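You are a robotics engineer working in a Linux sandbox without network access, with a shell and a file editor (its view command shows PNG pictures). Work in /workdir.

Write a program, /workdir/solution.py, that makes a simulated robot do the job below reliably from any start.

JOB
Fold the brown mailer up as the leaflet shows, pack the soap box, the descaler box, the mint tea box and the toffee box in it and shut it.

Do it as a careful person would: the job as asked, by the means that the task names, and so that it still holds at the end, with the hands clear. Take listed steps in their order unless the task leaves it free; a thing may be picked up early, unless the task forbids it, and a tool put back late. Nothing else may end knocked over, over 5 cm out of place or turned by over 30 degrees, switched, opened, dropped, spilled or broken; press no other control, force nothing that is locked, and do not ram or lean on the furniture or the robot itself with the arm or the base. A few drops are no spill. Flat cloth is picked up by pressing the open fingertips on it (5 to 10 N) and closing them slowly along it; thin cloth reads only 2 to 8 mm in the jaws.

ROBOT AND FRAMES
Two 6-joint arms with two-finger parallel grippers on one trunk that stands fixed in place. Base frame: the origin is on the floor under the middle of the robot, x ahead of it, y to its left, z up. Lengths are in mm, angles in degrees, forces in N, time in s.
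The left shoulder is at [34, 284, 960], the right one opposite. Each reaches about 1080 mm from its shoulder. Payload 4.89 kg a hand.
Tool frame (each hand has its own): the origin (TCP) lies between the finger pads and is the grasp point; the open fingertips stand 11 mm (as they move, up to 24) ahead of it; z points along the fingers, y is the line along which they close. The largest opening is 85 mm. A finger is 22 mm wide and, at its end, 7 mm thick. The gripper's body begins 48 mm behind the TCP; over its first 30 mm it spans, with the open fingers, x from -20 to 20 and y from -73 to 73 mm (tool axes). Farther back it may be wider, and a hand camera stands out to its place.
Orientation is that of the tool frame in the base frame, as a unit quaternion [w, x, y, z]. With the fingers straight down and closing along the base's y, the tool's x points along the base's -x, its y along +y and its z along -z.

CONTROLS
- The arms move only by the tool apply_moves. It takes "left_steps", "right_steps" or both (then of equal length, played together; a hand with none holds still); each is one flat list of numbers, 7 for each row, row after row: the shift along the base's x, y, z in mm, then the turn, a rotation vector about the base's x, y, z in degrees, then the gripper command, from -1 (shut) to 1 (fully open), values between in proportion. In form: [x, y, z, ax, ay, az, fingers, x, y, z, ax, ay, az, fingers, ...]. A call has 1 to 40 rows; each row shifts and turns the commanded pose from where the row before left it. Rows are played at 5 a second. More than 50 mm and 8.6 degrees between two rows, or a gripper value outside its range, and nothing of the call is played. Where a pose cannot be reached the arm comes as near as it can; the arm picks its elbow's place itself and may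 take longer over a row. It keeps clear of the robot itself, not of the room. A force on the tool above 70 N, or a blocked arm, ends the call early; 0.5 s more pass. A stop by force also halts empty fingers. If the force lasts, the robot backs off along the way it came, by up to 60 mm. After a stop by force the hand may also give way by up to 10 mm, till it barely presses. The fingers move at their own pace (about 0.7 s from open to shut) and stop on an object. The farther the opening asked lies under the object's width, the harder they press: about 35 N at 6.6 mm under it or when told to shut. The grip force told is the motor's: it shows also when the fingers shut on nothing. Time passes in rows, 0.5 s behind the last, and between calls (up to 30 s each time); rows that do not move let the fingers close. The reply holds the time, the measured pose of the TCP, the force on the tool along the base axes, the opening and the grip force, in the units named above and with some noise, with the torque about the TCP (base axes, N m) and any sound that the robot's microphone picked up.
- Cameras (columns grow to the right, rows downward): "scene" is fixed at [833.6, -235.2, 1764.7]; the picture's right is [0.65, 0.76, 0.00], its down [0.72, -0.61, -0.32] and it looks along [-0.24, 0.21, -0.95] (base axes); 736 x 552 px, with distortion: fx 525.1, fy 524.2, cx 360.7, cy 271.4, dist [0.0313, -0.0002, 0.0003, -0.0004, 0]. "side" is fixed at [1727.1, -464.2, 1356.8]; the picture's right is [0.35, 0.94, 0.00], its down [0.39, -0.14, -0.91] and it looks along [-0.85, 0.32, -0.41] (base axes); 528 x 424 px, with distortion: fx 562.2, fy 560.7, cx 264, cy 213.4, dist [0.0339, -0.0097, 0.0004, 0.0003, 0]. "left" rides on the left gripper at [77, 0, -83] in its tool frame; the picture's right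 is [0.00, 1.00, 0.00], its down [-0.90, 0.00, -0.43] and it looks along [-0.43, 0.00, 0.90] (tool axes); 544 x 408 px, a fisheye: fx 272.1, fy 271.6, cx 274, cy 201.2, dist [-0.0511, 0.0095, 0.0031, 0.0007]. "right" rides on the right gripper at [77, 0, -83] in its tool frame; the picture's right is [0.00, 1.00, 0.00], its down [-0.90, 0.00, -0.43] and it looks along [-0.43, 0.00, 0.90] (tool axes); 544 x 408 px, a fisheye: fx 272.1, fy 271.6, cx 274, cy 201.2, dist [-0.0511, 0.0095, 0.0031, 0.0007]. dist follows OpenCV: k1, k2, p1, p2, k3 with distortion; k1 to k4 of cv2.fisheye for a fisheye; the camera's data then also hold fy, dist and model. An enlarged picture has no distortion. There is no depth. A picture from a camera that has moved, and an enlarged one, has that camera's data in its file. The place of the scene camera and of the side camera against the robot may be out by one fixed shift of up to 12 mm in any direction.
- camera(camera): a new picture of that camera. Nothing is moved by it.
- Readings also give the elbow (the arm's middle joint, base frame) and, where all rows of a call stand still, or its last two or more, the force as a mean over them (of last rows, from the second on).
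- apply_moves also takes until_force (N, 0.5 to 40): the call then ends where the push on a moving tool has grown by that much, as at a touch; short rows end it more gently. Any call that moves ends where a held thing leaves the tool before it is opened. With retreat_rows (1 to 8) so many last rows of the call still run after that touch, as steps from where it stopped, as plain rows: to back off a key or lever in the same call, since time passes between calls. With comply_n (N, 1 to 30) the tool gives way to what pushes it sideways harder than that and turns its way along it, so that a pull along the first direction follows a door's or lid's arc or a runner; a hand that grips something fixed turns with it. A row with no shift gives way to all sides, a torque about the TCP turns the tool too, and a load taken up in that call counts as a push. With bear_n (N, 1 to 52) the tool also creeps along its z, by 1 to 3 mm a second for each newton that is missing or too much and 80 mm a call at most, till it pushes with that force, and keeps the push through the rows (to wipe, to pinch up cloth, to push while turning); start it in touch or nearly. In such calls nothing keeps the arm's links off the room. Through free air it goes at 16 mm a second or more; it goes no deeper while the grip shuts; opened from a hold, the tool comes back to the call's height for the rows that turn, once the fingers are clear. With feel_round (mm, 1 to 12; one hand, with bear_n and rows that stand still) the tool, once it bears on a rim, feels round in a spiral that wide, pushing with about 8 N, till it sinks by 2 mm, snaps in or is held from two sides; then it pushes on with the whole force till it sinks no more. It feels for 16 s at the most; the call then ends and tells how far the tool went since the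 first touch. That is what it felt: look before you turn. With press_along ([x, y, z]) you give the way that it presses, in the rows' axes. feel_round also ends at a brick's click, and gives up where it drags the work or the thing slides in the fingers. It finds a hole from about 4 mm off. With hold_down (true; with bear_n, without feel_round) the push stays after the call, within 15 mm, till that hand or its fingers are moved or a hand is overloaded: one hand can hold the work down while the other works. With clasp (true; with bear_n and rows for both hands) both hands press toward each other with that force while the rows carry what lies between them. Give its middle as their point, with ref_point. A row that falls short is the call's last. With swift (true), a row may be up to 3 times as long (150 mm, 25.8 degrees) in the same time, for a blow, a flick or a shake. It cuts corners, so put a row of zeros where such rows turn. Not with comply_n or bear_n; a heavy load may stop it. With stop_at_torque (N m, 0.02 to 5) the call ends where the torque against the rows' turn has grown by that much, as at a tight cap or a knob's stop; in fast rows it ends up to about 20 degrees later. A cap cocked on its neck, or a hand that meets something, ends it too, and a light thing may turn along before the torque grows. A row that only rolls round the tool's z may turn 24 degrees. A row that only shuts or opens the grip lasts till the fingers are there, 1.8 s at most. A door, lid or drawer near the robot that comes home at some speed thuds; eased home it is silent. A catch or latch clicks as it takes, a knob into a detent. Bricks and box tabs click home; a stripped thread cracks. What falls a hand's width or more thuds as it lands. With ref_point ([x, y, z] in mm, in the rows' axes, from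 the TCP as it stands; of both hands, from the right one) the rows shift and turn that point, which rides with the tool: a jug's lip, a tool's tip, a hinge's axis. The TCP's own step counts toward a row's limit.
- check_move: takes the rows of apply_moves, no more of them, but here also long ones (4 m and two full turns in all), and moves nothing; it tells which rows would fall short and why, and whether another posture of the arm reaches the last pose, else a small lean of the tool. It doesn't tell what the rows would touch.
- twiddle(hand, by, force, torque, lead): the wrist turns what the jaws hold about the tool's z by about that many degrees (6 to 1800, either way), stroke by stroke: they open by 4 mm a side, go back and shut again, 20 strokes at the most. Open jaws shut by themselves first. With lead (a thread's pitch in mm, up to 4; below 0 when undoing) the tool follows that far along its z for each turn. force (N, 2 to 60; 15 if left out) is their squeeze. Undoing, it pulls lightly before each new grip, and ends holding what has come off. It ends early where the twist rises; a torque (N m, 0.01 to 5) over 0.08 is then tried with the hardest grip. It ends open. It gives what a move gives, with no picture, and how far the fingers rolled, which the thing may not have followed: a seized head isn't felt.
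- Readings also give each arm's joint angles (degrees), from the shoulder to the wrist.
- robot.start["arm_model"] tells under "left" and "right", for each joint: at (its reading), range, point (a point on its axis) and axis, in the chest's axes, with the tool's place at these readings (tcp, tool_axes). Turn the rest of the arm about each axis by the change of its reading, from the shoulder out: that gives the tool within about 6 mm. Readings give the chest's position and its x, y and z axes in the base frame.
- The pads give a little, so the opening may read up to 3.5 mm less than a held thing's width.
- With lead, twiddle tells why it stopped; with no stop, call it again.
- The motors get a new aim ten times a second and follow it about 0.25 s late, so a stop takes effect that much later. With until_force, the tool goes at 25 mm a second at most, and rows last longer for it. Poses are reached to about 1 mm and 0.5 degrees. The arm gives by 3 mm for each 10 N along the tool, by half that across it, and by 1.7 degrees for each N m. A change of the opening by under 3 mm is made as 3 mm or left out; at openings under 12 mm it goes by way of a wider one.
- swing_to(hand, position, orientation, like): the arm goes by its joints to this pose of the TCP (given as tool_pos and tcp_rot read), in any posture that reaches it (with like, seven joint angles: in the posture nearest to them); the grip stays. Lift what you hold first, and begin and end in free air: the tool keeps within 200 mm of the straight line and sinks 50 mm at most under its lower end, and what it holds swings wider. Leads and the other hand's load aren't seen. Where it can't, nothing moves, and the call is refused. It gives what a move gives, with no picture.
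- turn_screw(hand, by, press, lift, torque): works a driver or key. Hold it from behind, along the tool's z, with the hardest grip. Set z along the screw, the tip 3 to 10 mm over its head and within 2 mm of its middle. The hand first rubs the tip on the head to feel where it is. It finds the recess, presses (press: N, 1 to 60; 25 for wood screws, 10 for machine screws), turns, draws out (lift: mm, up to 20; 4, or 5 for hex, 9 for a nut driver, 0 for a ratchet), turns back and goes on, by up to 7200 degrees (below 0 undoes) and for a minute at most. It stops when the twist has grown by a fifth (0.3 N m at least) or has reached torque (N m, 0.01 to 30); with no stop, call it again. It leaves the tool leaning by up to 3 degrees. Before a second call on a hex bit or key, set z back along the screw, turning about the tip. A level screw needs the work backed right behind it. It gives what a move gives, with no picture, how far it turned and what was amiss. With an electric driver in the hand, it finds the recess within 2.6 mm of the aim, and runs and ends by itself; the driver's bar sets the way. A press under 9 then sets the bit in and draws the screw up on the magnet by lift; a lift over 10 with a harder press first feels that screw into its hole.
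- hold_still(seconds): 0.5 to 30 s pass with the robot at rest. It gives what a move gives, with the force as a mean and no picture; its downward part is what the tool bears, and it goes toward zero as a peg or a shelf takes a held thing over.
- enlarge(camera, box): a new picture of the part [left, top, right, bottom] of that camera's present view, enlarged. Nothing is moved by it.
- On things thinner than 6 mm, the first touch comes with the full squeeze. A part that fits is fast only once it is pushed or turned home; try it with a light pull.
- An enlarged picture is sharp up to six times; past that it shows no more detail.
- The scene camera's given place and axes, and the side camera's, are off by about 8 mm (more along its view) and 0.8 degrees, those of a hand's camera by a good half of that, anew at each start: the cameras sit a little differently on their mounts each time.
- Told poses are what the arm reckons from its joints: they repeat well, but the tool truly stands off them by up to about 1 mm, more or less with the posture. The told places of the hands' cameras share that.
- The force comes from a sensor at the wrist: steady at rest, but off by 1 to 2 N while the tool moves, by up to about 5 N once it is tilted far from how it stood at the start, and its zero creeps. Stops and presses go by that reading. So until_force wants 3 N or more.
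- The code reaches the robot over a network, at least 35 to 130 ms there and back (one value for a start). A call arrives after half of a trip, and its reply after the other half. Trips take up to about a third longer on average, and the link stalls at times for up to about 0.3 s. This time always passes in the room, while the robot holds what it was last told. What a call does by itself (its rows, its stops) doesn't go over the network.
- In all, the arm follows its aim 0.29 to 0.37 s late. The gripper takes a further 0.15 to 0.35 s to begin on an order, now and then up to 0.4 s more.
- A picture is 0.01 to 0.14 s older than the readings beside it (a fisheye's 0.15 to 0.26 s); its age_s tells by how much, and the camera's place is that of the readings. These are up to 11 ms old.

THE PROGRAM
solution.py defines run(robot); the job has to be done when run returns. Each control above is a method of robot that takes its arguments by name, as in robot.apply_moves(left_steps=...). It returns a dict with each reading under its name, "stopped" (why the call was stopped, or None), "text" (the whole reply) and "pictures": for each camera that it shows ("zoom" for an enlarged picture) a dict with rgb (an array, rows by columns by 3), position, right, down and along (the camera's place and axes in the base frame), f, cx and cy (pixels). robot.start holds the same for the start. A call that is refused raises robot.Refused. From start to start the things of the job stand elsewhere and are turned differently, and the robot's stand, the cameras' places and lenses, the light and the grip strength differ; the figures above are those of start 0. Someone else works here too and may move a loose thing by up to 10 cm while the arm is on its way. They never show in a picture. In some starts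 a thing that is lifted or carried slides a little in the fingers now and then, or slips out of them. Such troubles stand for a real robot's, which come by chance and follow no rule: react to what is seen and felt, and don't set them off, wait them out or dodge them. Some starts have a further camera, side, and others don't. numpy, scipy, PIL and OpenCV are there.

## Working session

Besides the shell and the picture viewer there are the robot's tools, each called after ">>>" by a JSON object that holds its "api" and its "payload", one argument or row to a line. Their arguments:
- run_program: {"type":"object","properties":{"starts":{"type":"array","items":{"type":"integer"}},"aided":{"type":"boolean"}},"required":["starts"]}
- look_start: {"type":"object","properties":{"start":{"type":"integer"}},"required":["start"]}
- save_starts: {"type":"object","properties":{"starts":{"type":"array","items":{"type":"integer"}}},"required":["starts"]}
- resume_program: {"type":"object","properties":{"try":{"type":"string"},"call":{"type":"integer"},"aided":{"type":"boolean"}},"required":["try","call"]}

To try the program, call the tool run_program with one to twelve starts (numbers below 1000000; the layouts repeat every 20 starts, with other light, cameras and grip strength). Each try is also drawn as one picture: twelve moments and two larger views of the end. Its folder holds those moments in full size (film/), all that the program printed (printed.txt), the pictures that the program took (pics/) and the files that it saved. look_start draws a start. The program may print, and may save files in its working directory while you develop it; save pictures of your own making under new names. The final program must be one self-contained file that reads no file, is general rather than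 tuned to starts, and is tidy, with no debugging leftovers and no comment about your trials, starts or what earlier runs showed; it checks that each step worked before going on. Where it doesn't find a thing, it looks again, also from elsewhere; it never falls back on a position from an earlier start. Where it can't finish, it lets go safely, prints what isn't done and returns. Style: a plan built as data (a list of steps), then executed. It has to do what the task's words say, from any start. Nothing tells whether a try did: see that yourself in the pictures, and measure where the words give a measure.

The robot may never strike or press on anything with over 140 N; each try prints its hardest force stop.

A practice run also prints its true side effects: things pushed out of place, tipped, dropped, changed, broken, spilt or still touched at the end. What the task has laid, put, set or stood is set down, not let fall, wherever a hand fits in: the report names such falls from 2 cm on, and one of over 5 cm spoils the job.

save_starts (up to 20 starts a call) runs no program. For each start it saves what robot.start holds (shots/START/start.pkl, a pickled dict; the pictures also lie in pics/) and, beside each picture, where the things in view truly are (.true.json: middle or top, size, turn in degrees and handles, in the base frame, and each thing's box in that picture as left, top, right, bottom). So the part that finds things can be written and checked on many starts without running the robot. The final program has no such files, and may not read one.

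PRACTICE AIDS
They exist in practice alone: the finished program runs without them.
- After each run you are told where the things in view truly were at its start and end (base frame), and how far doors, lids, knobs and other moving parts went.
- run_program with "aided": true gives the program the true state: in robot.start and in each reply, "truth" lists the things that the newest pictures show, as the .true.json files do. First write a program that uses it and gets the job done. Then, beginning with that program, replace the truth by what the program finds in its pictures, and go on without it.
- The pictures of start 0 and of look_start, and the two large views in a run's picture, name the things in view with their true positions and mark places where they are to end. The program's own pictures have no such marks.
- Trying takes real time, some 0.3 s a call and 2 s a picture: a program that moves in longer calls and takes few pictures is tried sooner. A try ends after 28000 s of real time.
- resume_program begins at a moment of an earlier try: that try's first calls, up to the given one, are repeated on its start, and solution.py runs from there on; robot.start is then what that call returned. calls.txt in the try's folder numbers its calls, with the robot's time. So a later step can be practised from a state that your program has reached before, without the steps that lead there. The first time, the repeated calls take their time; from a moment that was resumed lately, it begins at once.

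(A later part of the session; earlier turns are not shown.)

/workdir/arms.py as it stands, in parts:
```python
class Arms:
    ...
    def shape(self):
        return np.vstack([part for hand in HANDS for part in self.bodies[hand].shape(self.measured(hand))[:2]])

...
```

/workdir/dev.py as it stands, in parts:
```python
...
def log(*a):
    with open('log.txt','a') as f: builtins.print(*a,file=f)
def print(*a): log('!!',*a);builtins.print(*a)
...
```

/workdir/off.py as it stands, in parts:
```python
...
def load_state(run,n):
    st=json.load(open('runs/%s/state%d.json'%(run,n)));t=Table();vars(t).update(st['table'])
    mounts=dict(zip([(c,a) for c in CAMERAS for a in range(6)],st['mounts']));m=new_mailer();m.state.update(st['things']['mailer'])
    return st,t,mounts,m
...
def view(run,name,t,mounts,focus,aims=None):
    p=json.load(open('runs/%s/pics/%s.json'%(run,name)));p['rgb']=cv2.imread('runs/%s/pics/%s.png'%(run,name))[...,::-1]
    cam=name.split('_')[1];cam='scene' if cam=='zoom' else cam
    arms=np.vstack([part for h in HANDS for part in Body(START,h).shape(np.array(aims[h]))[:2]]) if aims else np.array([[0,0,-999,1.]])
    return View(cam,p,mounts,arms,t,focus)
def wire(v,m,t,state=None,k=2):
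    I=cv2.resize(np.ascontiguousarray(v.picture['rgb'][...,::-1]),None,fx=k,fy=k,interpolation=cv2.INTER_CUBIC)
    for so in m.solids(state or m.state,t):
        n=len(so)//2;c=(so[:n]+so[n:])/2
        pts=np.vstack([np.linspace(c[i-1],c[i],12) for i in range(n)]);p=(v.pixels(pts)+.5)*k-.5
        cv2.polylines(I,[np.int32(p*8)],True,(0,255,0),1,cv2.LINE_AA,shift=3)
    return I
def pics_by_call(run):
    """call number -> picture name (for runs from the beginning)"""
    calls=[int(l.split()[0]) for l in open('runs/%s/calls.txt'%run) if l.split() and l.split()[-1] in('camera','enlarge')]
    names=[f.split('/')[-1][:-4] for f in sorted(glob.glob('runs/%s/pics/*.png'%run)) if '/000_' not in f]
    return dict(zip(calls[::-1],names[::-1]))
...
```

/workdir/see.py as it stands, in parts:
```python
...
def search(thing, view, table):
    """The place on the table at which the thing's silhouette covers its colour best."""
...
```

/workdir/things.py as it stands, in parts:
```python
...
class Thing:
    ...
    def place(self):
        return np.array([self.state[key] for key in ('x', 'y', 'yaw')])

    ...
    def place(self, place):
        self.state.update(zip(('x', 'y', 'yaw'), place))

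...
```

```bash
cd /workdir && sed -n '/^11 /,$p' runs/036_start45/log.txt | cut -c1-150 | head -44; sed -n '/^10 /,$p' runs/036_start49/log.txt | grep -v "soap\|desc\|mint\|toff" | cut -c1-150 | head -60
```

```text
11 fold the right ears in  #239 t434
   #248 mailer slr 125/249 (607 -208 -87) err(12.3 0.4 4.0) fw=78/89 bw=97/79
   #248 mailer slr 160/248 (596 -195 -90) err(0.6 12.6 0.7) bw=71/79 lid=19/0
   #248 mailer slr 4/109 (328 190 -75) err(-267.3 398.4 16.2)
   #248 mailer slr 11/456 (495 -46 37) err(-100.2 161.5 -52.2)
!! Trying to fold the right ears in: the mailer is not to be seen as expected
11 fold the right ears in  #253 t465
   #255 mailer s 265/275 (600 -206 -89) err(4.8 2.1 1.9) lid=7/0
   #260 mailer slr 279/288 (596 -207 -90) err(0.9 1.3 0.6) bw=72/79 lid=17/0
   #265 mailer slr 292/313 (595 -208 -91) err(0.1 -0.0 0.4) lfe=78/86 bw=71/79 lid=17/0
   #271 mailer slr 243/298 (596 -209 -90) err(0.7 -2.1 -0.3) bw=68/78 lid=14/0
   #284 mailer slr 201/202 (594 -206 -91) err(-0.6 0.7 0.1)
   es rbe 0.97/1.00 true 84.7 85.0
   es rfe 0.97/0.47 true 84.7 85.0
12 fold the right outer wall up  #284 t516
   #295 mailer slr 206/207 (594 -206 -91) err(-1.0 0.6 -0.0)
   es riw 0.35/0.01 true 46.4
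13 fold the left outer wall up  #295 t539
   #304 mailer slr 263/278 (595 -207 -91) err(1.2 0.8 0.3) bw=63/77 lid=31/0
   #315 mailer slr 181/308 (596 -208 -91) err(1.0 -0.3 0.1) bw=82/76 lid=6/0
   #315 mailer slr 180/308 (596 -208 -91) err(1.1 -0.3 0.1) bw=82/76 lid=6/0
   #315 mailer slr 0/390 (554 -179 109) err(-40.5 29.4 19.9) bw=84/76
   #315 mailer slr 2/109 (735 -249 -155) err(139.5 -40.7 -63.8) bw=84/76 low=36/46
!! Trying to fold the left outer wall up: the mailer is not to be seen as expected
13 fold the left outer wall up  #320 t592
   #322 mailer s 196/213 (598 -206 -90) err(3.3 0.8 1.0) bw=59/76 lid=35/0
   #327 mailer slr 186/317 (596 -208 -91) err(0.5 -0.7 -0.0) bw=82/76 lid=7/0
   #327 mailer slr 214/247 (596 -208 89) err(1.2 -1.3 0.3) fw=56/85 bw=91/76 lid=11/0
!! Trying to fold the left outer wall up: there is no room for the arms
13 fold the left outer wall up  #331 t613
!! Trying to fold the left outer wall up: there is no room for the arms
13 fold the left outer wall up  #333 t616
!! Trying to fold the left outer wall up: there is no room for the arms
!! Not done: fold the left outer wall up; roll the left inner wall over and lock it; roll the right inner wall over and lock it; pack the soap box; pa
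END #335 t618
10 fold the left ears in  #168 t292
   #173 mailer slr 294/306 (596 -204 -90) err(0.5 0.1 0.3) lbe=-3/-9
   #178 mailer slr 406/420 (596 -204 -90) err(-0.1 0.1 0.1) lbe=-3/-9
   #184 mailer slr 292/300 (597 -204 -90) err(-0.1 0.6 -0.2) tf=6/0
   #197 mailer slr 269/276 (597 -204 -90) err(-0.3 0.6 -0.3)
   es lbe 0.99/0.89 true 83.6 86.9
   es lfe 1.00/0.19 true 83.6 86.9
11 fold the right ears in  #197 t338
   #206 mailer slr 226/228 (593 -205 -91) err(-2.8 0.3 -1.2)
   #219 mailer slr 225/227 (593 -205 -91) err(-2.9 0.4 -1.2)
   es rbe 1.00/0.76 true 84.0 87.6
   es rfe 1.00/0.69 true 84.0 87.6
12 fold the right outer wall up  #219 t385
   #230 mailer slr 224/225 (593 -204 -91) err(-2.7 -0.5 -1.2)
   es riw 0.84/0.55 true 46.7
13 fold the left outer wall up  #230 t408
   #239 mailer slr 250/261 (596 -205 -91) err(0.4 0.4 0.1) bw=90/79 lid=-6/0 tf=-23/0
   #250 mailer slr 186/355 (597 -207 -91) err(0.1 -3.3 0.5) lfe=81/87 bw=87/77
   #250 mailer slr 228/235 (597 -208 -91) err(-0.2 -3.6 0.3) lfe=81/87
   es liw 0.81/0.44 true 46.4
14 roll the left inner wall over and lock it  #250 t441
   #261 feel l 67.0 open 0.0
   #268 mailer slr 210/229 (598 -205 -91) err(0.6 0.0 0.4) lid=-7/1 tf=7/0
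15 roll the right inner wall over and lock it  #268 t481
   #277 mailer slr 213/249 (596 -205 -90) err(-0.3 0.1 0.9) lid=-8/1 tf=7/0
   #282 mailer slr 338/367 (594 -135 -90) err(-0.5 -0.0 0.6) lid=-8/1 tf=7/0
   #293 <heard: click, click>
   #293 feel r 65.4 open 0.0
   #300 mailer slr 361/411 (596 -135 -90) err(0.9 0.5 0.6)
   #316 mailer sr 267/349 (601 -128 -95) err(0.8 -0.4 0.4)
   #318 feel r 17.4 open 68.0
   #337 mailer sr 268/371 (601 -128 -95) err(0.8 -0.6 0.5)
   #339 feel r 11.7 open 70.0
   #358 mailer sr 269/364 (601 -127 -95) err(0.8 -0.4 0.5)
   #360 feel r 14.5 open 68.8
   #379 mailer sr 265/368 (601 -127 -95) err(0.8 -0.4 0.5)
   #381 feel r 11.5 open 66.0
20 bend the lid's right wing  #387 t684
   #392 mailer slr 303/427 (600 -128 -94) err(0.5 -0.6 -0.4)
   #397 mailer slr 356/521 (600 -128 -94) err(0.1 -0.6 -0.4)
   #397 mailer slr 380/547 (603 -84 -94) err(3.2 43.5 -0.0)
   #397 mailer slr 41/541 (758 -124 -16) err(157.8 2.7 77.8) lid=-7/0
   #397 mailer slr 55/490 (620 -139 16) err(20.4 -12.0 -70.1) lid=-6/0
!! Trying to bend the lid's right wing: the mailer is not to be seen as expected
20 bend the lid's right wing  #402 t712
   #404 mailer s 317/395 (601 -128 -94) err(0.5 -1.1 -0.4) lid=-6/0
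   #409 mailer slr 301/423 (600 -128 -94) err(0.5 -0.6 -0.5)
   #414 mailer slr 368/528 (600 -128 -94) err(0.0 -0.7 -0.5)
   #414 mailer slr 398/563 (603 -84 -94) err(3.1 43.2 -0.0)
!! Trying to bend the lid's right wing: the front wall is not in the jaws
20 bend the lid's right wing  #421 t744
   #426 mailer slr 274/475 (602 -83 -91) err(1.7 40.6 0.6)
   #426 mailer slr 273/472 (602 -83 -91) err(1.6 40.6 0.6)
   #426 mailer slr 0/678 (476 84 -145) err(-124.0 208.0 -53.0)
   #426 mailer slr 16/472 (553 -151 141) err(-46.6 -26.7 53.0)
!! Trying to bend the lid's right wing: the mailer is not to be seen as expected
20 bend the lid's right wing  #430 t766
   #432 mailer s 263/354 (602 -83 -91) err(1.9 41.1 0.7)
   #437 mailer slr 263/468 (602 -84 -91) err(1.6 40.5 0.7)
   #437 mailer slr 266/474 (602 -83 -91) err(1.7 40.5 0.7)
```

```bash
cd /workdir && python - <<'EOF'
from off import *
rows=[]
for R,c,n,upd in (('036_start45',315,13,{'left outer wall':46,'back wall':76,'lid':0,'x':595,'y':-207.7,'yaw':-91}),('036_start49',392,20,{'x':599.5,'y':-127.5,'yaw':-93.7})):
    P=pics_by_call(R);st,t,mo,m=load_state(R,n);m.state.update(upd);ims=[]
    for k in (c-2,c-1,c):
        v=view(R,P[k],t,mo,m.place[:2]);I=wire(v,m,t,k=1);ims.append(cv2.resize(I,(544,408) if k>c-2 else (I.shape[1]*408//I.shape[0],408),interpolation=cv2.INTER_AREA))
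    J=np.hstack(ims);rows.append(cv2.copyMakeBorder(J,0,0,0,1700-J.shape[1],0))
cv2.imwrite('mine/m.png',np.vstack(rows))
EOF
```

```text
(no output)
```

View /workdir/mine/m.png

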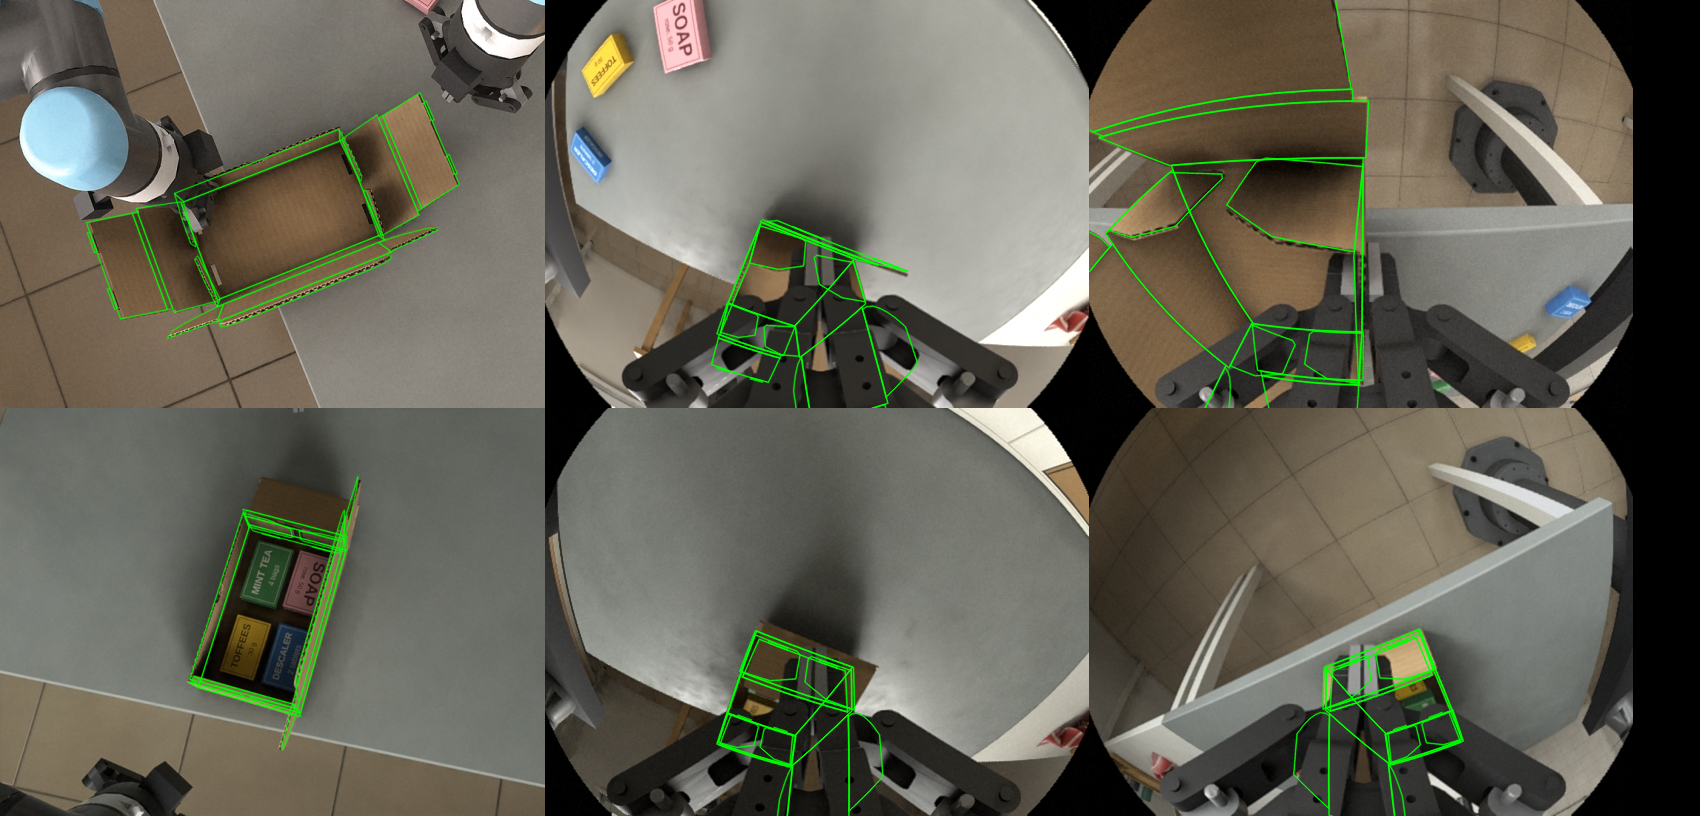

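```bash
cd /workdir && python - <<'EOF'
import re,glob
for d in sorted(glob.glob('runs/03[016]_*')):
    L=open(d+'/log.txt').read().split('\n');o='';step=0;err=None;ev=[]
    for l in L:
        g=re.match(r'(\d+) ',l)
        if g: step=int(g[1])
        g=re.search(r'mailer.*err\((.*?)\)',l)
        if g: err=g[1]
        if step in(14,15):
            g=re.search(r'#(\d+) <heard: (.*)>',l)
            if g: ev.append((int(g[1]),g[2].count('click')))
            g=re.search(r'#(\d+) feel (.) (\S+)',l)
            if g: o+=' | %s err(%s) feel#%s %s'%(g[2],err,g[1],g[3])
        elif 'click' in l: o+=' OTHER%d'%step+l
    if o: print(d[-9:],o,ev)
EOF
```

```text
30_start0  | l err(0.7 -0.9 0.5) feel#262 65.7 | r err(0.0 -1.0 0.1) feel#294 65.6 [(262, 2), (294, 2)]
0_start13  | l err(-0.3 -1.3 -0.1) feel#261 66.2 | r err(-2.2 0.2 0.2) feel#293 65.9 [(261, 2), (293, 2)]
1_start27  | l err(-2.2 -0.6 0.0) feel#285 65.0 | l err(-0.1 0.8 0.8) feel#326 63.7 | r err(-1.1 1.1 0.6) feel#358 65.8 [(285, 2), (358, 2)]
1_start30  | l err(-2.8 -1.4 -0.5) feel#278 65.8 | r err(-2.1 -0.8 0.6) feel#310 65.6 [(278, 2), (310, 2)]
1_start38  | l err(-0.6 -3.0 -0.6) feel#265 66.2 | r err(-1.7 0.1 0.9) feel#297 65.7 [(259, 2), (297, 2)]
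6_start41  | l err(0.1 -0.8 0.5) feel#340 66.2 | r err(0.7 -1.1 -0.4) feel#372 65.8 [(340, 2), (372, 2)]
6_start42  | l err(0.8 -0.1 0.2) feel#270 66.5 | r err(-0.7 0.3 0.5) feel#302 65.7 [(271, 2), (302, 2)]
6_start49  | l err(-0.2 -3.6 0.3) feel#261 67.0 | r err(-0.5 -0.0 0.6) feel#293 65.4 [(293, 2)]
6_start50  | l err(0.8 -0.6 0.2) feel#270 66.8 | r err(-0.6 0.9 0.0) feel#304 65.4 [(271, 2), (298, 2)]
6_start54  | l err(-1.3 -2.2 -0.3) feel#276 66.9 | r err(0.2 0.5 -0.0) feel#308 66.6 [(276, 2), (308, 2)]
6_start55  | l err(-1.6 -1.2 -0.8) feel#252 65.4 | r err(-1.6 -0.3 0.3) feel#284 65.5 [(252, 2), (284, 2)]
6_start56  | l err(-1.1 -1.1 -0.2) feel#278 67.4 | r err(0.3 -1.1 0.5) feel#310 65.7 [(278, 2), (310, 2)]
6_start58  | l err(-0.4 -0.2 -0.3) feel#278 65.4 | r err(-0.1 0.0 0.6) feel#310 65.9 [(278, 2), (310, 2)]
```

```bash
cd /workdir && for s in 50 58 54; do sed -n '/^23 /,$p' runs/036_start$s/log.txt | cut -c1-110; done; head -12 runs/036_start55/log.txt | cut -c1-150; sed -n '/^6 /,/^8 /p' runs/036_start41/log.txt | cut -c1-190;  sed -n '/^7 /,/^8 /p' runs/036_start45/log.txt | cut -c1-190
```

```text
23 shut the lid  #458 t826
   #463 mailer slr 370/436 (595 -130 -88) err(-0.5 0.3 0.7) tf=72/66 llw=100/93
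   #470 mailer slr 490/541 (596 -130 -89) err(-0.4 0.4 0.3)
   #472 feel l 63.6 open 0.0
   #477 mailer slr 414/474 (596 -130 -89) err(-0.4 0.4 0.4)
   #484 STOP stopped in row 4 (right hand): the held thing left the tool; the commanded pose is now the measur
   #493 mailer sr 640/640 (570 -135 -102) err(-0.2 0.1 -0.0) tf=84/99
!! Trying to shut the lid: the lid has sprung open
23 shut the lid  #497 t897
   #502 mailer slr 411/519 (570 -135 -102) err(-0.3 0.5 -0.2) lid=43/78 tf=66/99 llw=92/97
   #507 mailer slr 443/547 (570 -134 -102) err(-0.4 0.9 -0.4) lid=45/78 tf=66/99 llw=89/97
   #509 feel l 63.3 open 0.0
   #514 mailer slr 379/454 (570 -134 -102) err(-0.4 1.2 -0.5) lid=53/78 tf=66/99
   #528 mailer sr 665/670 (569 -135 -103) err(0.0 -0.1 0.3) llw=87/93
24 draw the hands back  #528 t952
!! The mailer is folded, packed and shut.
END #529 t958
23 shut the lid  #464 t843
   #469 mailer slr 451/462 (591 -88 -90) err(-0.8 -0.8 -0.2)
   #476 mailer slr 533/543 (591 -88 -90) err(-0.6 -0.8 -0.4)
   #478 feel l 62.8 open 0.0
   #483 mailer slr 467/476 (591 -88 -90) err(-0.7 -0.9 -0.4)
   #490 STOP stopped in row 3 (right hand): the held thing left the tool; the commanded pose is now the measur
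   #499 mailer sr 676/676 (572 -92 -101) err(-0.9 -0.3 0.1) tf=84/94 llw=89/95
24 draw the hands back  #499 t902
!! The mailer is folded, packed and shut.
END #500 t908
23 shut the lid  #462 t828
   #467 mailer slr 450/467 (595 -138 -89) err(-1.1 -0.8 -0.4)
   #474 mailer slr 577/581 (596 -138 -89) err(-0.3 -0.7 -0.5)
   #476 feel l 63.6 open 0.0
   #481 mailer slr 487/496 (595 -138 -89) err(-0.6 -1.0 -0.4)
   #487 STOP stopped in row 5 (right hand): the held thing left the tool; the commanded pose is now the measur
   #497 mailer sr 719/721 (596 -138 -90) err(-0.2 -1.4 0.4)
24 draw the hands back  #497 t887
!! The mailer is folded, packed and shut.
END #498 t893
0 find the mailer and the table  #0 t0
   #3 mailer s 400/406 (598 -92 -8) err(3.5 10.5 -0.3)
1 feel the table's height  #3 t5
   #7 STOP stopped in row 11 (right hand): the force on the tool passed its limit at 70 N (the readings are from after th
!! Trying to feel the table's height: the arm was stopped: stopped in row 11 (right hand): the force on the tool passed its limit at 70 N (the reading
1 feel the table's height  #10 t21
   #14 feel r -0.2 open 0.0
2 calibrate the cameras  #15 t31
   #31 mailer rrrsl 1465/1493 (594 -103 -8) err(-0.3 -0.3 -0.2)
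3 find the leaflet and the boxes  #31 t62
   #33 mailer s 366/372 (593 -103 -8) err(-0.5 -0.1 -0.2)
   #33 leafle s 238/238 (576 333 5) err(-1.1 -0.8 0.6)
6 put the mint tea box ready  #58 t97
   #61 mint t r 60/62 (996 -135 137) err(-0.6 0.5 0.4)
   #64 mint t r 53/53 (997 -135 137) err(-0.2 0.6 0.2)
!! Trying to put the mint tea box ready: no room to put the box
6 put the mint tea box ready  #72 t154
   #75 mint t r 63/63 (998 -131 148) err(-0.1 0.9 -0.3)
   #78 mint t r 61/63 (997 -131 148) err(-0.9 0.9 0.0)
   #81 mint t r 0/47 (997 -131 148) err(12.1 -59.1 1.0)
   #81 mint t r 45/45 (984 -71 147) err(-1.1 0.5 0.5)
   #84 mint t r 63/63 (984 -71 147) err(-0.8 1.0 0.1)
   #87 mint t r 53/53 (984 -71 147) err(-1.1 0.9 -0.2)
   #92 feel r 5.2 open 44.1
   #97 mint t r 62/62 (259 239 236) err(-1.2 -0.3 0.2)
7 put the toffee box ready  #97 t193
   #100 toffee r 58/58 (807 191 159) err(-0.7 -0.6 -0.0)
   #103 toffee r 52/52 (807 192 159) err(-0.8 -0.5 0.1)
  SHORT 107 right hand out of reach, approached as far as the arm can: row 24 (row 24: the arm would meet the robot's body; short by 7.0 mm and 0.0 degrees)
!! Trying to put the toffee box ready: a hand could not reach its place
  SHORT 109 right hand out of reach, approached as far as the arm can: row 1 (row 1: the arm would meet the robot's body; short by 3.0 mm and 0.0 degrees)
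!! The right hand could not be drawn back: a hand could not reach its place
   #110 <heard: thud>
7 put the toffee box ready  #110 t223
   #113 toffee r 0/60 (807 192 159) err(234.2 276.5 68.1)
   #113 toffee r 0/0 (732 304 144) err(159.0 389.0 53.0)
!! Trying to put the toffee box ready: the toffee box is not to be seen as expected
7 put the toffee box ready  #117 t239
   #119 toffee s 0/60 (807 192 159) err(234.2 276.5 68.1)
   #119 toffee s 58/58 (572 -85 94) err(-0.8 -0.1 2.7)
   #122 toffee r 60/60 (573 -86 91) err(0.1 -1.5 0.2)
   #125 toffee r 46/46 (574 -87 91) err(0.6 -1.5 -0.1)
   #130 feel r 1.1 open 40.2
   #135 toffee r 57/57 (261 -200 51) err(-0.7 -0.9 -0.0)
8 fold the front wall up  #135 t269
7 put the toffee box ready  #74 t125
   #77 toffee r 60/60 (963 -20 79) err(-0.2 -0.3 0.3)
   #80 toffee r 52/52 (962 -21 79) err(-0.6 -0.6 0.1)
!! Trying to put the toffee box ready: no room to put the box
7 put the toffee box ready  #88 t181
   #91 toffee r 60/60 (965 -22 67) err(-0.8 0.2 0.5)
   #94 toffee r 60/60 (966 -22 67) err(-0.4 0.1 0.2)
   #97 toffee r 46/46 (965 -22 67) err(-0.6 0.1 0.4)
   #102 feel r 4.4 open 41.6
   #107 toffee r 58/58 (306 7 47) err(-0.6 0.2 -0.3)
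8 fold the front wall up  #107 t212
```

```bash
cd /workdir && wc -l core.py body.py arms.py things.py see.py job.py push.py boxes.py fold.py shut.py plan.py dev.py && cat core.py body.py arms.py
```

```text
  105 core.py
   57 body.py
  135 arms.py
  127 things.py
  257 see.py
  126 job.py
  112 push.py
  200 boxes.py
  206 fold.py
   90 shut.py
   74 plan.py
   68 dev.py
 1557 total
import re
from itertools import product

import numpy as np
import cv2
from scipy.spatial.transform import Rotation

HANDS = ('left', 'right')


def sin(a):
    return np.sin(np.radians(a))


def cos(a):
    return np.cos(np.radians(a))


def unit(v):
    v = np.asarray(v, float)
    return v / np.linalg.norm(v)


def wrap(a, span=360):
    return (a + span / 2) % span - span / 2


def turn(vector):
    """Rotation matrix of a rotation vector in degrees."""
    return cv2.Rodrigues(np.radians(np.asarray(vector, float)))[0]


def about_z(a):
    return np.array([[cos(a), -sin(a), 0], [sin(a), cos(a), 0], [0, 0, 1]])


class Failed(Exception):
    """A step did not do what it should."""


class Frame:
    """A level frame: its origin in the base frame and its turn about z."""

    def __init__(self, origin=(0, 0, 0), yaw=0):
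        self.origin, self.yaw = np.array(origin, float), float(yaw)
        self.axes = about_z(yaw)

    def out(self, points):
        return np.asarray(points, float) @ self.axes.T + self.origin

    def into(self, points):
        return (np.asarray(points, float) - self.origin) @ self.axes

    def pose_out(self, p):
        return np.r_[self.out(p[:3]), p[3] + self.yaw, self.axes[:2, :2] @ p[4:6], p[6]]

    def pose_into(self, p):
        return np.r_[self.into(p[:3]), p[3] - self.yaw, p[4:6] @ self.axes[:2, :2], p[6]]


# A hand's pose is seven numbers: the point midway between the fingertips' ends, the azimuth of the
# hand camera, the lean of the hand away from upright (a level vector, in degrees) and the opening.

def to(x=None, y=None, z=None, az=None, lean=(None, None), jaws=None):
    """A waypoint; what is left out stays as it was."""
    return np.array([x, y, z, az, *lean, jaws], float)


def finger_reach(opening):
    """How far the fingertips stand ahead of the TCP."""
    return np.sqrt(57.5 ** 2 - (opening / 2 - 5.6) ** 2) - 33.1


def tool_axes(pose):
    return turn([-pose[5], pose[4], 0]) @ about_z(pose[3]) @ np.diag([1., -1., -1.])


def tcp_of(pose):
    return pose[:3] - tool_axes(pose)[:, 2] * finger_reach(pose[6])


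def pose_of(tip, axes, like):
    """The pose with these tool axes that has the opening of `like` and the azimuth nearest to its."""
    level = np.hypot(*axes[:2, 2]) + 1e-12
    lean = -axes[:2, 2] / level * np.degrees(np.arctan2(level, -axes[2, 2]))
    camera = turn([lean[1], -lean[0], 0]) @ axes[:, 0]
    return np.r_[tip, like[3] + wrap(np.degrees(np.arctan2(camera[1], camera[0])) - like[3]), lean, like[6]]


def swung(pose, pivot, vector):
    return pose_of(pivot + turn(vector) @ (pose[:3] - pivot), turn(vector) @ tool_axes(pose), pose)


def backed(pose, distance, jaws=None):
    """The pose drawn back along its fingers."""
    return np.r_[pose[:3] - distance * tool_axes(pose)[:, 2], pose[3:6], pose[6] if jaws is None else jaws]


def raised(pose, height):
    return pose + (0, 0, height, 0, 0, 0, 0)


def row_between(a, b):
    swing = Rotation.from_matrix(tool_axes(b) @ tool_axes(a).T).as_rotvec(degrees=True)
    return np.round([*(tcp_of(b) - tcp_of(a)), *swing, b[6] / 42.5 - 1], 4).tolist()


# ---------------------------------------------------------------- the shape of the arms

UPPER_ARM, FOREARM, WRIST_OFFSET, WRIST_BACK = 425, 392, 134, 242
TRUNK_FRONT, SHOULDER_ROOM = 125, 260
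HOME = {'left': to(360, 560, 1080, 180, (0, 0), 85), 'right': to(350, -520, 1080, 180, (0, 0), 85)}
HUB = 640, 40, 1070     # a point high over the table that both hands reach


def balls(a, b, radius, count):
    return np.c_[np.linspace(a, b, count), np.full(count, radius)]


class Body:
    """One arm in its elbow-up posture, as a chain of balls."""

    def __init__(self, start, hand):
        self.foot = np.array(start['arm_model'][hand]['point'][0]) + start['chest position']
        self.side = np.sign(self.foot[1])

    def pan(self, pose):
        span = tcp_of(pose) - WRIST_BACK * tool_axes(pose)[:, 2] - self.foot
        return np.degrees(np.arctan2(span[1], span[0]) + self.side * np.arcsin(min(1, WRIST_OFFSET / np.hypot(*span[:2]))))

    def unwound(self, pose):
        """The same pose with its azimuth in the one turn through which the wrist rolls."""
        return np.r_[pose[:3], self.pan(pose) + (pose[3] - self.pan(pose)) % 360, pose[4:]]

    def shape(self, pose):
        """The balls (x, y, z, radius) of the arm and of the hand, and how far the pose is within reach (mm)."""
        axes, tcp = tool_axes(pose), tcp_of(pose)
        x, y, z = axes.T
        wrist = tcp - WRIST_BACK * z
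        left = about_z(self.pan(pose))[:, 1]
        inward, neck = -self.side * left, unit(np.cross(z, left))
        knee = wrist - 100 * neck
        chord = knee - WRIST_OFFSET * inward - self.foot
        length = np.linalg.norm(chord)
        along = min(UPPER_ARM, (UPPER_ARM ** 2 - FOREARM ** 2 + length ** 2) / (2 * length))
        elbow = self.foot + (along * chord + np.sqrt(UPPER_ARM ** 2 - along ** 2) * np.cross(chord, left)) / length
        roll = np.degrees(np.arccos(np.clip(-x @ neck, -1, 1)))
        arm = np.vstack([balls(self.foot + 138 * inward, elbow + 138 * inward, np.maximum(np.linspace(86, 36, 9), 52), 9),
                         balls(elbow + 27 * inward, elbow + 147 * inward, 56, 4),
                         balls(elbow + 7 * inward, knee - 127 * inward, 40, 12),
                         balls(knee - 147 * inward, knee, 41, 5), balls(knee - 10 * neck, wrist + 10 * neck, 41, 4),
                         balls(wrist - 20 * z, tcp - 125 * z, 40, 5)])
        spread, tip = (pose[6] / 2 + 3) * y, pose[:3] - 10 * z
        hand = np.vstack([balls(tcp - 100 * z - 38 * x, tcp - 100 * z + 82 * x, 22, 5),
                          balls(tcp - 62 * z - 54 * y, tcp - 62 * z + 54 * y, 20, 5),
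                          balls(tip - spread, tcp - 62 * z - 54 * y, 13, 4),
                          balls(tip + spread, tcp - 62 * z + 54 * y, 13, 4)])
        return arm, hand, min(UPPER_ARM + FOREARM - length, 170 - roll)


def gap_between(a, b):
    return (np.linalg.norm(a[:, None, :3] - b[:, :3], axis=2) - a[:, 3:] - b[:, 3]).min()


class Arms:
    """Moves the hands through waypoints given in a frame of the caller's choice."""

    def __init__(self, robot):
        self.robot, self.reading = robot, robot.start
        self.bodies = {hand: Body(robot.start, hand) for hand in HANDS}
        self.frame, self.obstacles, self.aim = Frame(), np.zeros((1, 4)), {}
        for hand in HANDS:
            self.aim[hand] = to(az=180, jaws=min(self.opening(hand), 85))
            self.aim[hand] = self.measured(hand)

    def measured(self, hand):
        w, x, y, z = self.reading[hand + '_tcp_rot']
        axes, aim = Rotation.from_quat([x, y, z, w]).as_matrix(), self.aim[hand]
        return pose_of(self.reading[hand + '_tool_pos'] + axes[:, 2] * finger_reach(aim[6]), axes, aim)

    def pose(self, hand):
        return self.frame.pose_into(self.aim[hand])

    def tip(self, hand):
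        return self.frame.into(self.measured(hand)[:3])

    def force(self, hand):
        return np.array(self.reading[hand + '_force']) @ self.frame.axes

    def opening(self, hand):
        return self.reading[hand + '_gripper_width']

    def shape(self):
        return np.vstack([part for hand in HANDS for part in self.bodies[hand].shape(self.measured(hand))[:2]])

    def room(self, poses, others=None):
        """By how many mm these poses are in reach and well clear of the obstacles and of the robot itself."""
        shapes, margins = {}, []
        for hand, pose in {**(others or self.aim), **poses}.items():
            arm, fingers, reach = self.bodies[hand].shape(pose)
            shapes[hand], ends = np.vstack([arm, fingers]), np.vstack([arm[-5:], fingers])
            if hand in poses:
                margins += [reach - 6, gap_between(shapes[hand], self.obstacles) - 20,
                            (ends[:, 0] - ends[:, 3]).min() - TRUNK_FRONT,
                            np.linalg.norm(arm[-5, :2] - self.bodies[hand].foot[:2]) - SHOULDER_ROOM]
        return min(*margins, gap_between(*shapes.values()) - 20)

    def route(self, ways, pace=45, starts=None):
        """The hands' poses, row by row, that lead through their waypoints side by side."""
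        paths = {hand: [(starts or self.aim)[hand]] for hand in ways}
        for i in range(max(map(len, ways.values()))):
            ends, count = {}, 1
            for hand, way in ways.items():
                a, wish = paths[hand][-1], way[i] if i < len(way) else to()
                b = ends[hand] = self.frame.pose_out(np.where(np.isnan(wish), self.frame.pose_into(a), wish))
                swing = np.hypot(b[3] - a[3], np.linalg.norm(b[4:6] - a[4:6]))
                count = max(count, np.linalg.norm(tcp_of(b) - tcp_of(a)) / pace, swing / 7)
            for hand, path in paths.items():
                path += list(np.linspace(path[-1], ends[hand], int(np.ceil(count)) + 1)[1:])
        return {hand: path[1:] for hand, path in paths.items()}

    def free(self, hand, *way):
        """Whether the hand has room from the first of these poses through the rest, with the other hand at home."""
        def fits(poses):
            return all(self.room({hand: pose}, HOME) >= 0 for pose in poses)
        ends = [self.frame.pose_out(pose) for pose in way]
        return fits(ends) and fits(self.route({hand: way}, starts={hand: ends[0]})[hand])

    def call(self, control, **arguments):
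        self.reading = getattr(self.robot, control)(**arguments)
        return self.reading

    def move(self, ways, pace=45, rest=0, **options):
        """Plays the hands' waypoints and `rest` more rows. Returns False if the robot stopped at a touch."""
        paths = self.route(ways, pace)
        least = min(self.room({hand: self.aim[hand] for hand in ways}) - 2, -15)
        if any(self.room(dict(zip(paths, row))) < least for row in zip(*paths.values())):
            raise Failed('there is no room for the arms')
        return self.play({hand: path + path[-1:] * rest for hand, path in paths.items()}, **options)

    def play(self, paths, **options):
        done, total = 0, min(map(len, paths.values()))
        while done < total:
            parts = {hand: [self.aim[hand]] + path[done:done + 40] for hand, path in paths.items()}
            steps = {hand + '_steps': [number for a, b in zip(part, part[1:]) for number in row_between(a, b)]
                     for hand, part in parts.items()}
            stopped = self.call('apply_moves', **steps, **options)['stopped']
            row = re.search(r'row (\d+)', stopped or '')
            played = min(int(row[1]) if row else 40, total - done)
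            for hand, part in parts.items():
                self.aim[hand] = part[played]
                if stopped or 'bear_n' in options or np.linalg.norm(self.force(hand)) < 2:
                    self.aim[hand] = self.measured(hand)
            if 'out of reach' in self.reading['text']:
                self.aim.update({hand: self.measured(hand) for hand in parts})
                raise Failed('a hand could not reach its place')
            if stopped and 'left the tool' in stopped:
                self.move({hand: [self.frame.pose_into(part[played])] for hand, part in parts.items()})
            elif stopped and 'until_force' in options and 'limit' not in stopped:
                return False
            elif stopped:
                raise Failed('the arm was stopped: %s' % stopped)
            done += played
        return True

    def go(self, hand, *way, **options):
        return self.move({hand: way}, **options)

    def travel(self, poses, height=130):
        """Takes the hands to their poses, crossing at this height or more, by the first way that has room."""
        def way(hand, detour):
            now, pose = self.pose(hand), poses[hand]
            start, end = raised(now, max(height - now[2], 0)), raised(pose, max(height - pose[2], 0))
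            top, hub = max(start[2], end[2]), self.frame.into(HUB)
            return [start, *([], [to(z=top), raised(end, top - end[2])], [to(*hub, end[3], (0, 0))])[detour], end, pose]

        def room(ways):
            paths = self.route(ways)
            return min(0, *[self.room(dict(zip(paths, row))) for row in zip(*paths.values())])
        self.move(max(({hand: way(hand, detour) for hand in poses} for detour in (1, 0, 2)), key=room))

    def shift(self, hand, x=0, y=0, z=0, **options):
        return self.go(hand, to(*self.pose(hand)[:3] + (x, y, z)), **options)

    def jaws(self, hand, opening):
        """Opens or shuts the fingers with the hand at rest."""
        pose = self.pose(hand)
        self.go(hand, backed(pose, finger_reach(pose[6]) - finger_reach(opening), opening))

    def feel(self, hand, depth, force=3, pace=3):
        """Lowers the hand until it touches something and gives the fingertips' height there."""
        if self.shift(hand, z=-depth, pace=pace, until_force=force):
            raise Failed('the %s hand felt nothing under it' % hand)
        return self.tip(hand)[2]

    def bear(self, hand, force):
        self.go(hand, to(), rest=5, bear_n=force, press_along=[0, 0, -1], hold_down=True)
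```

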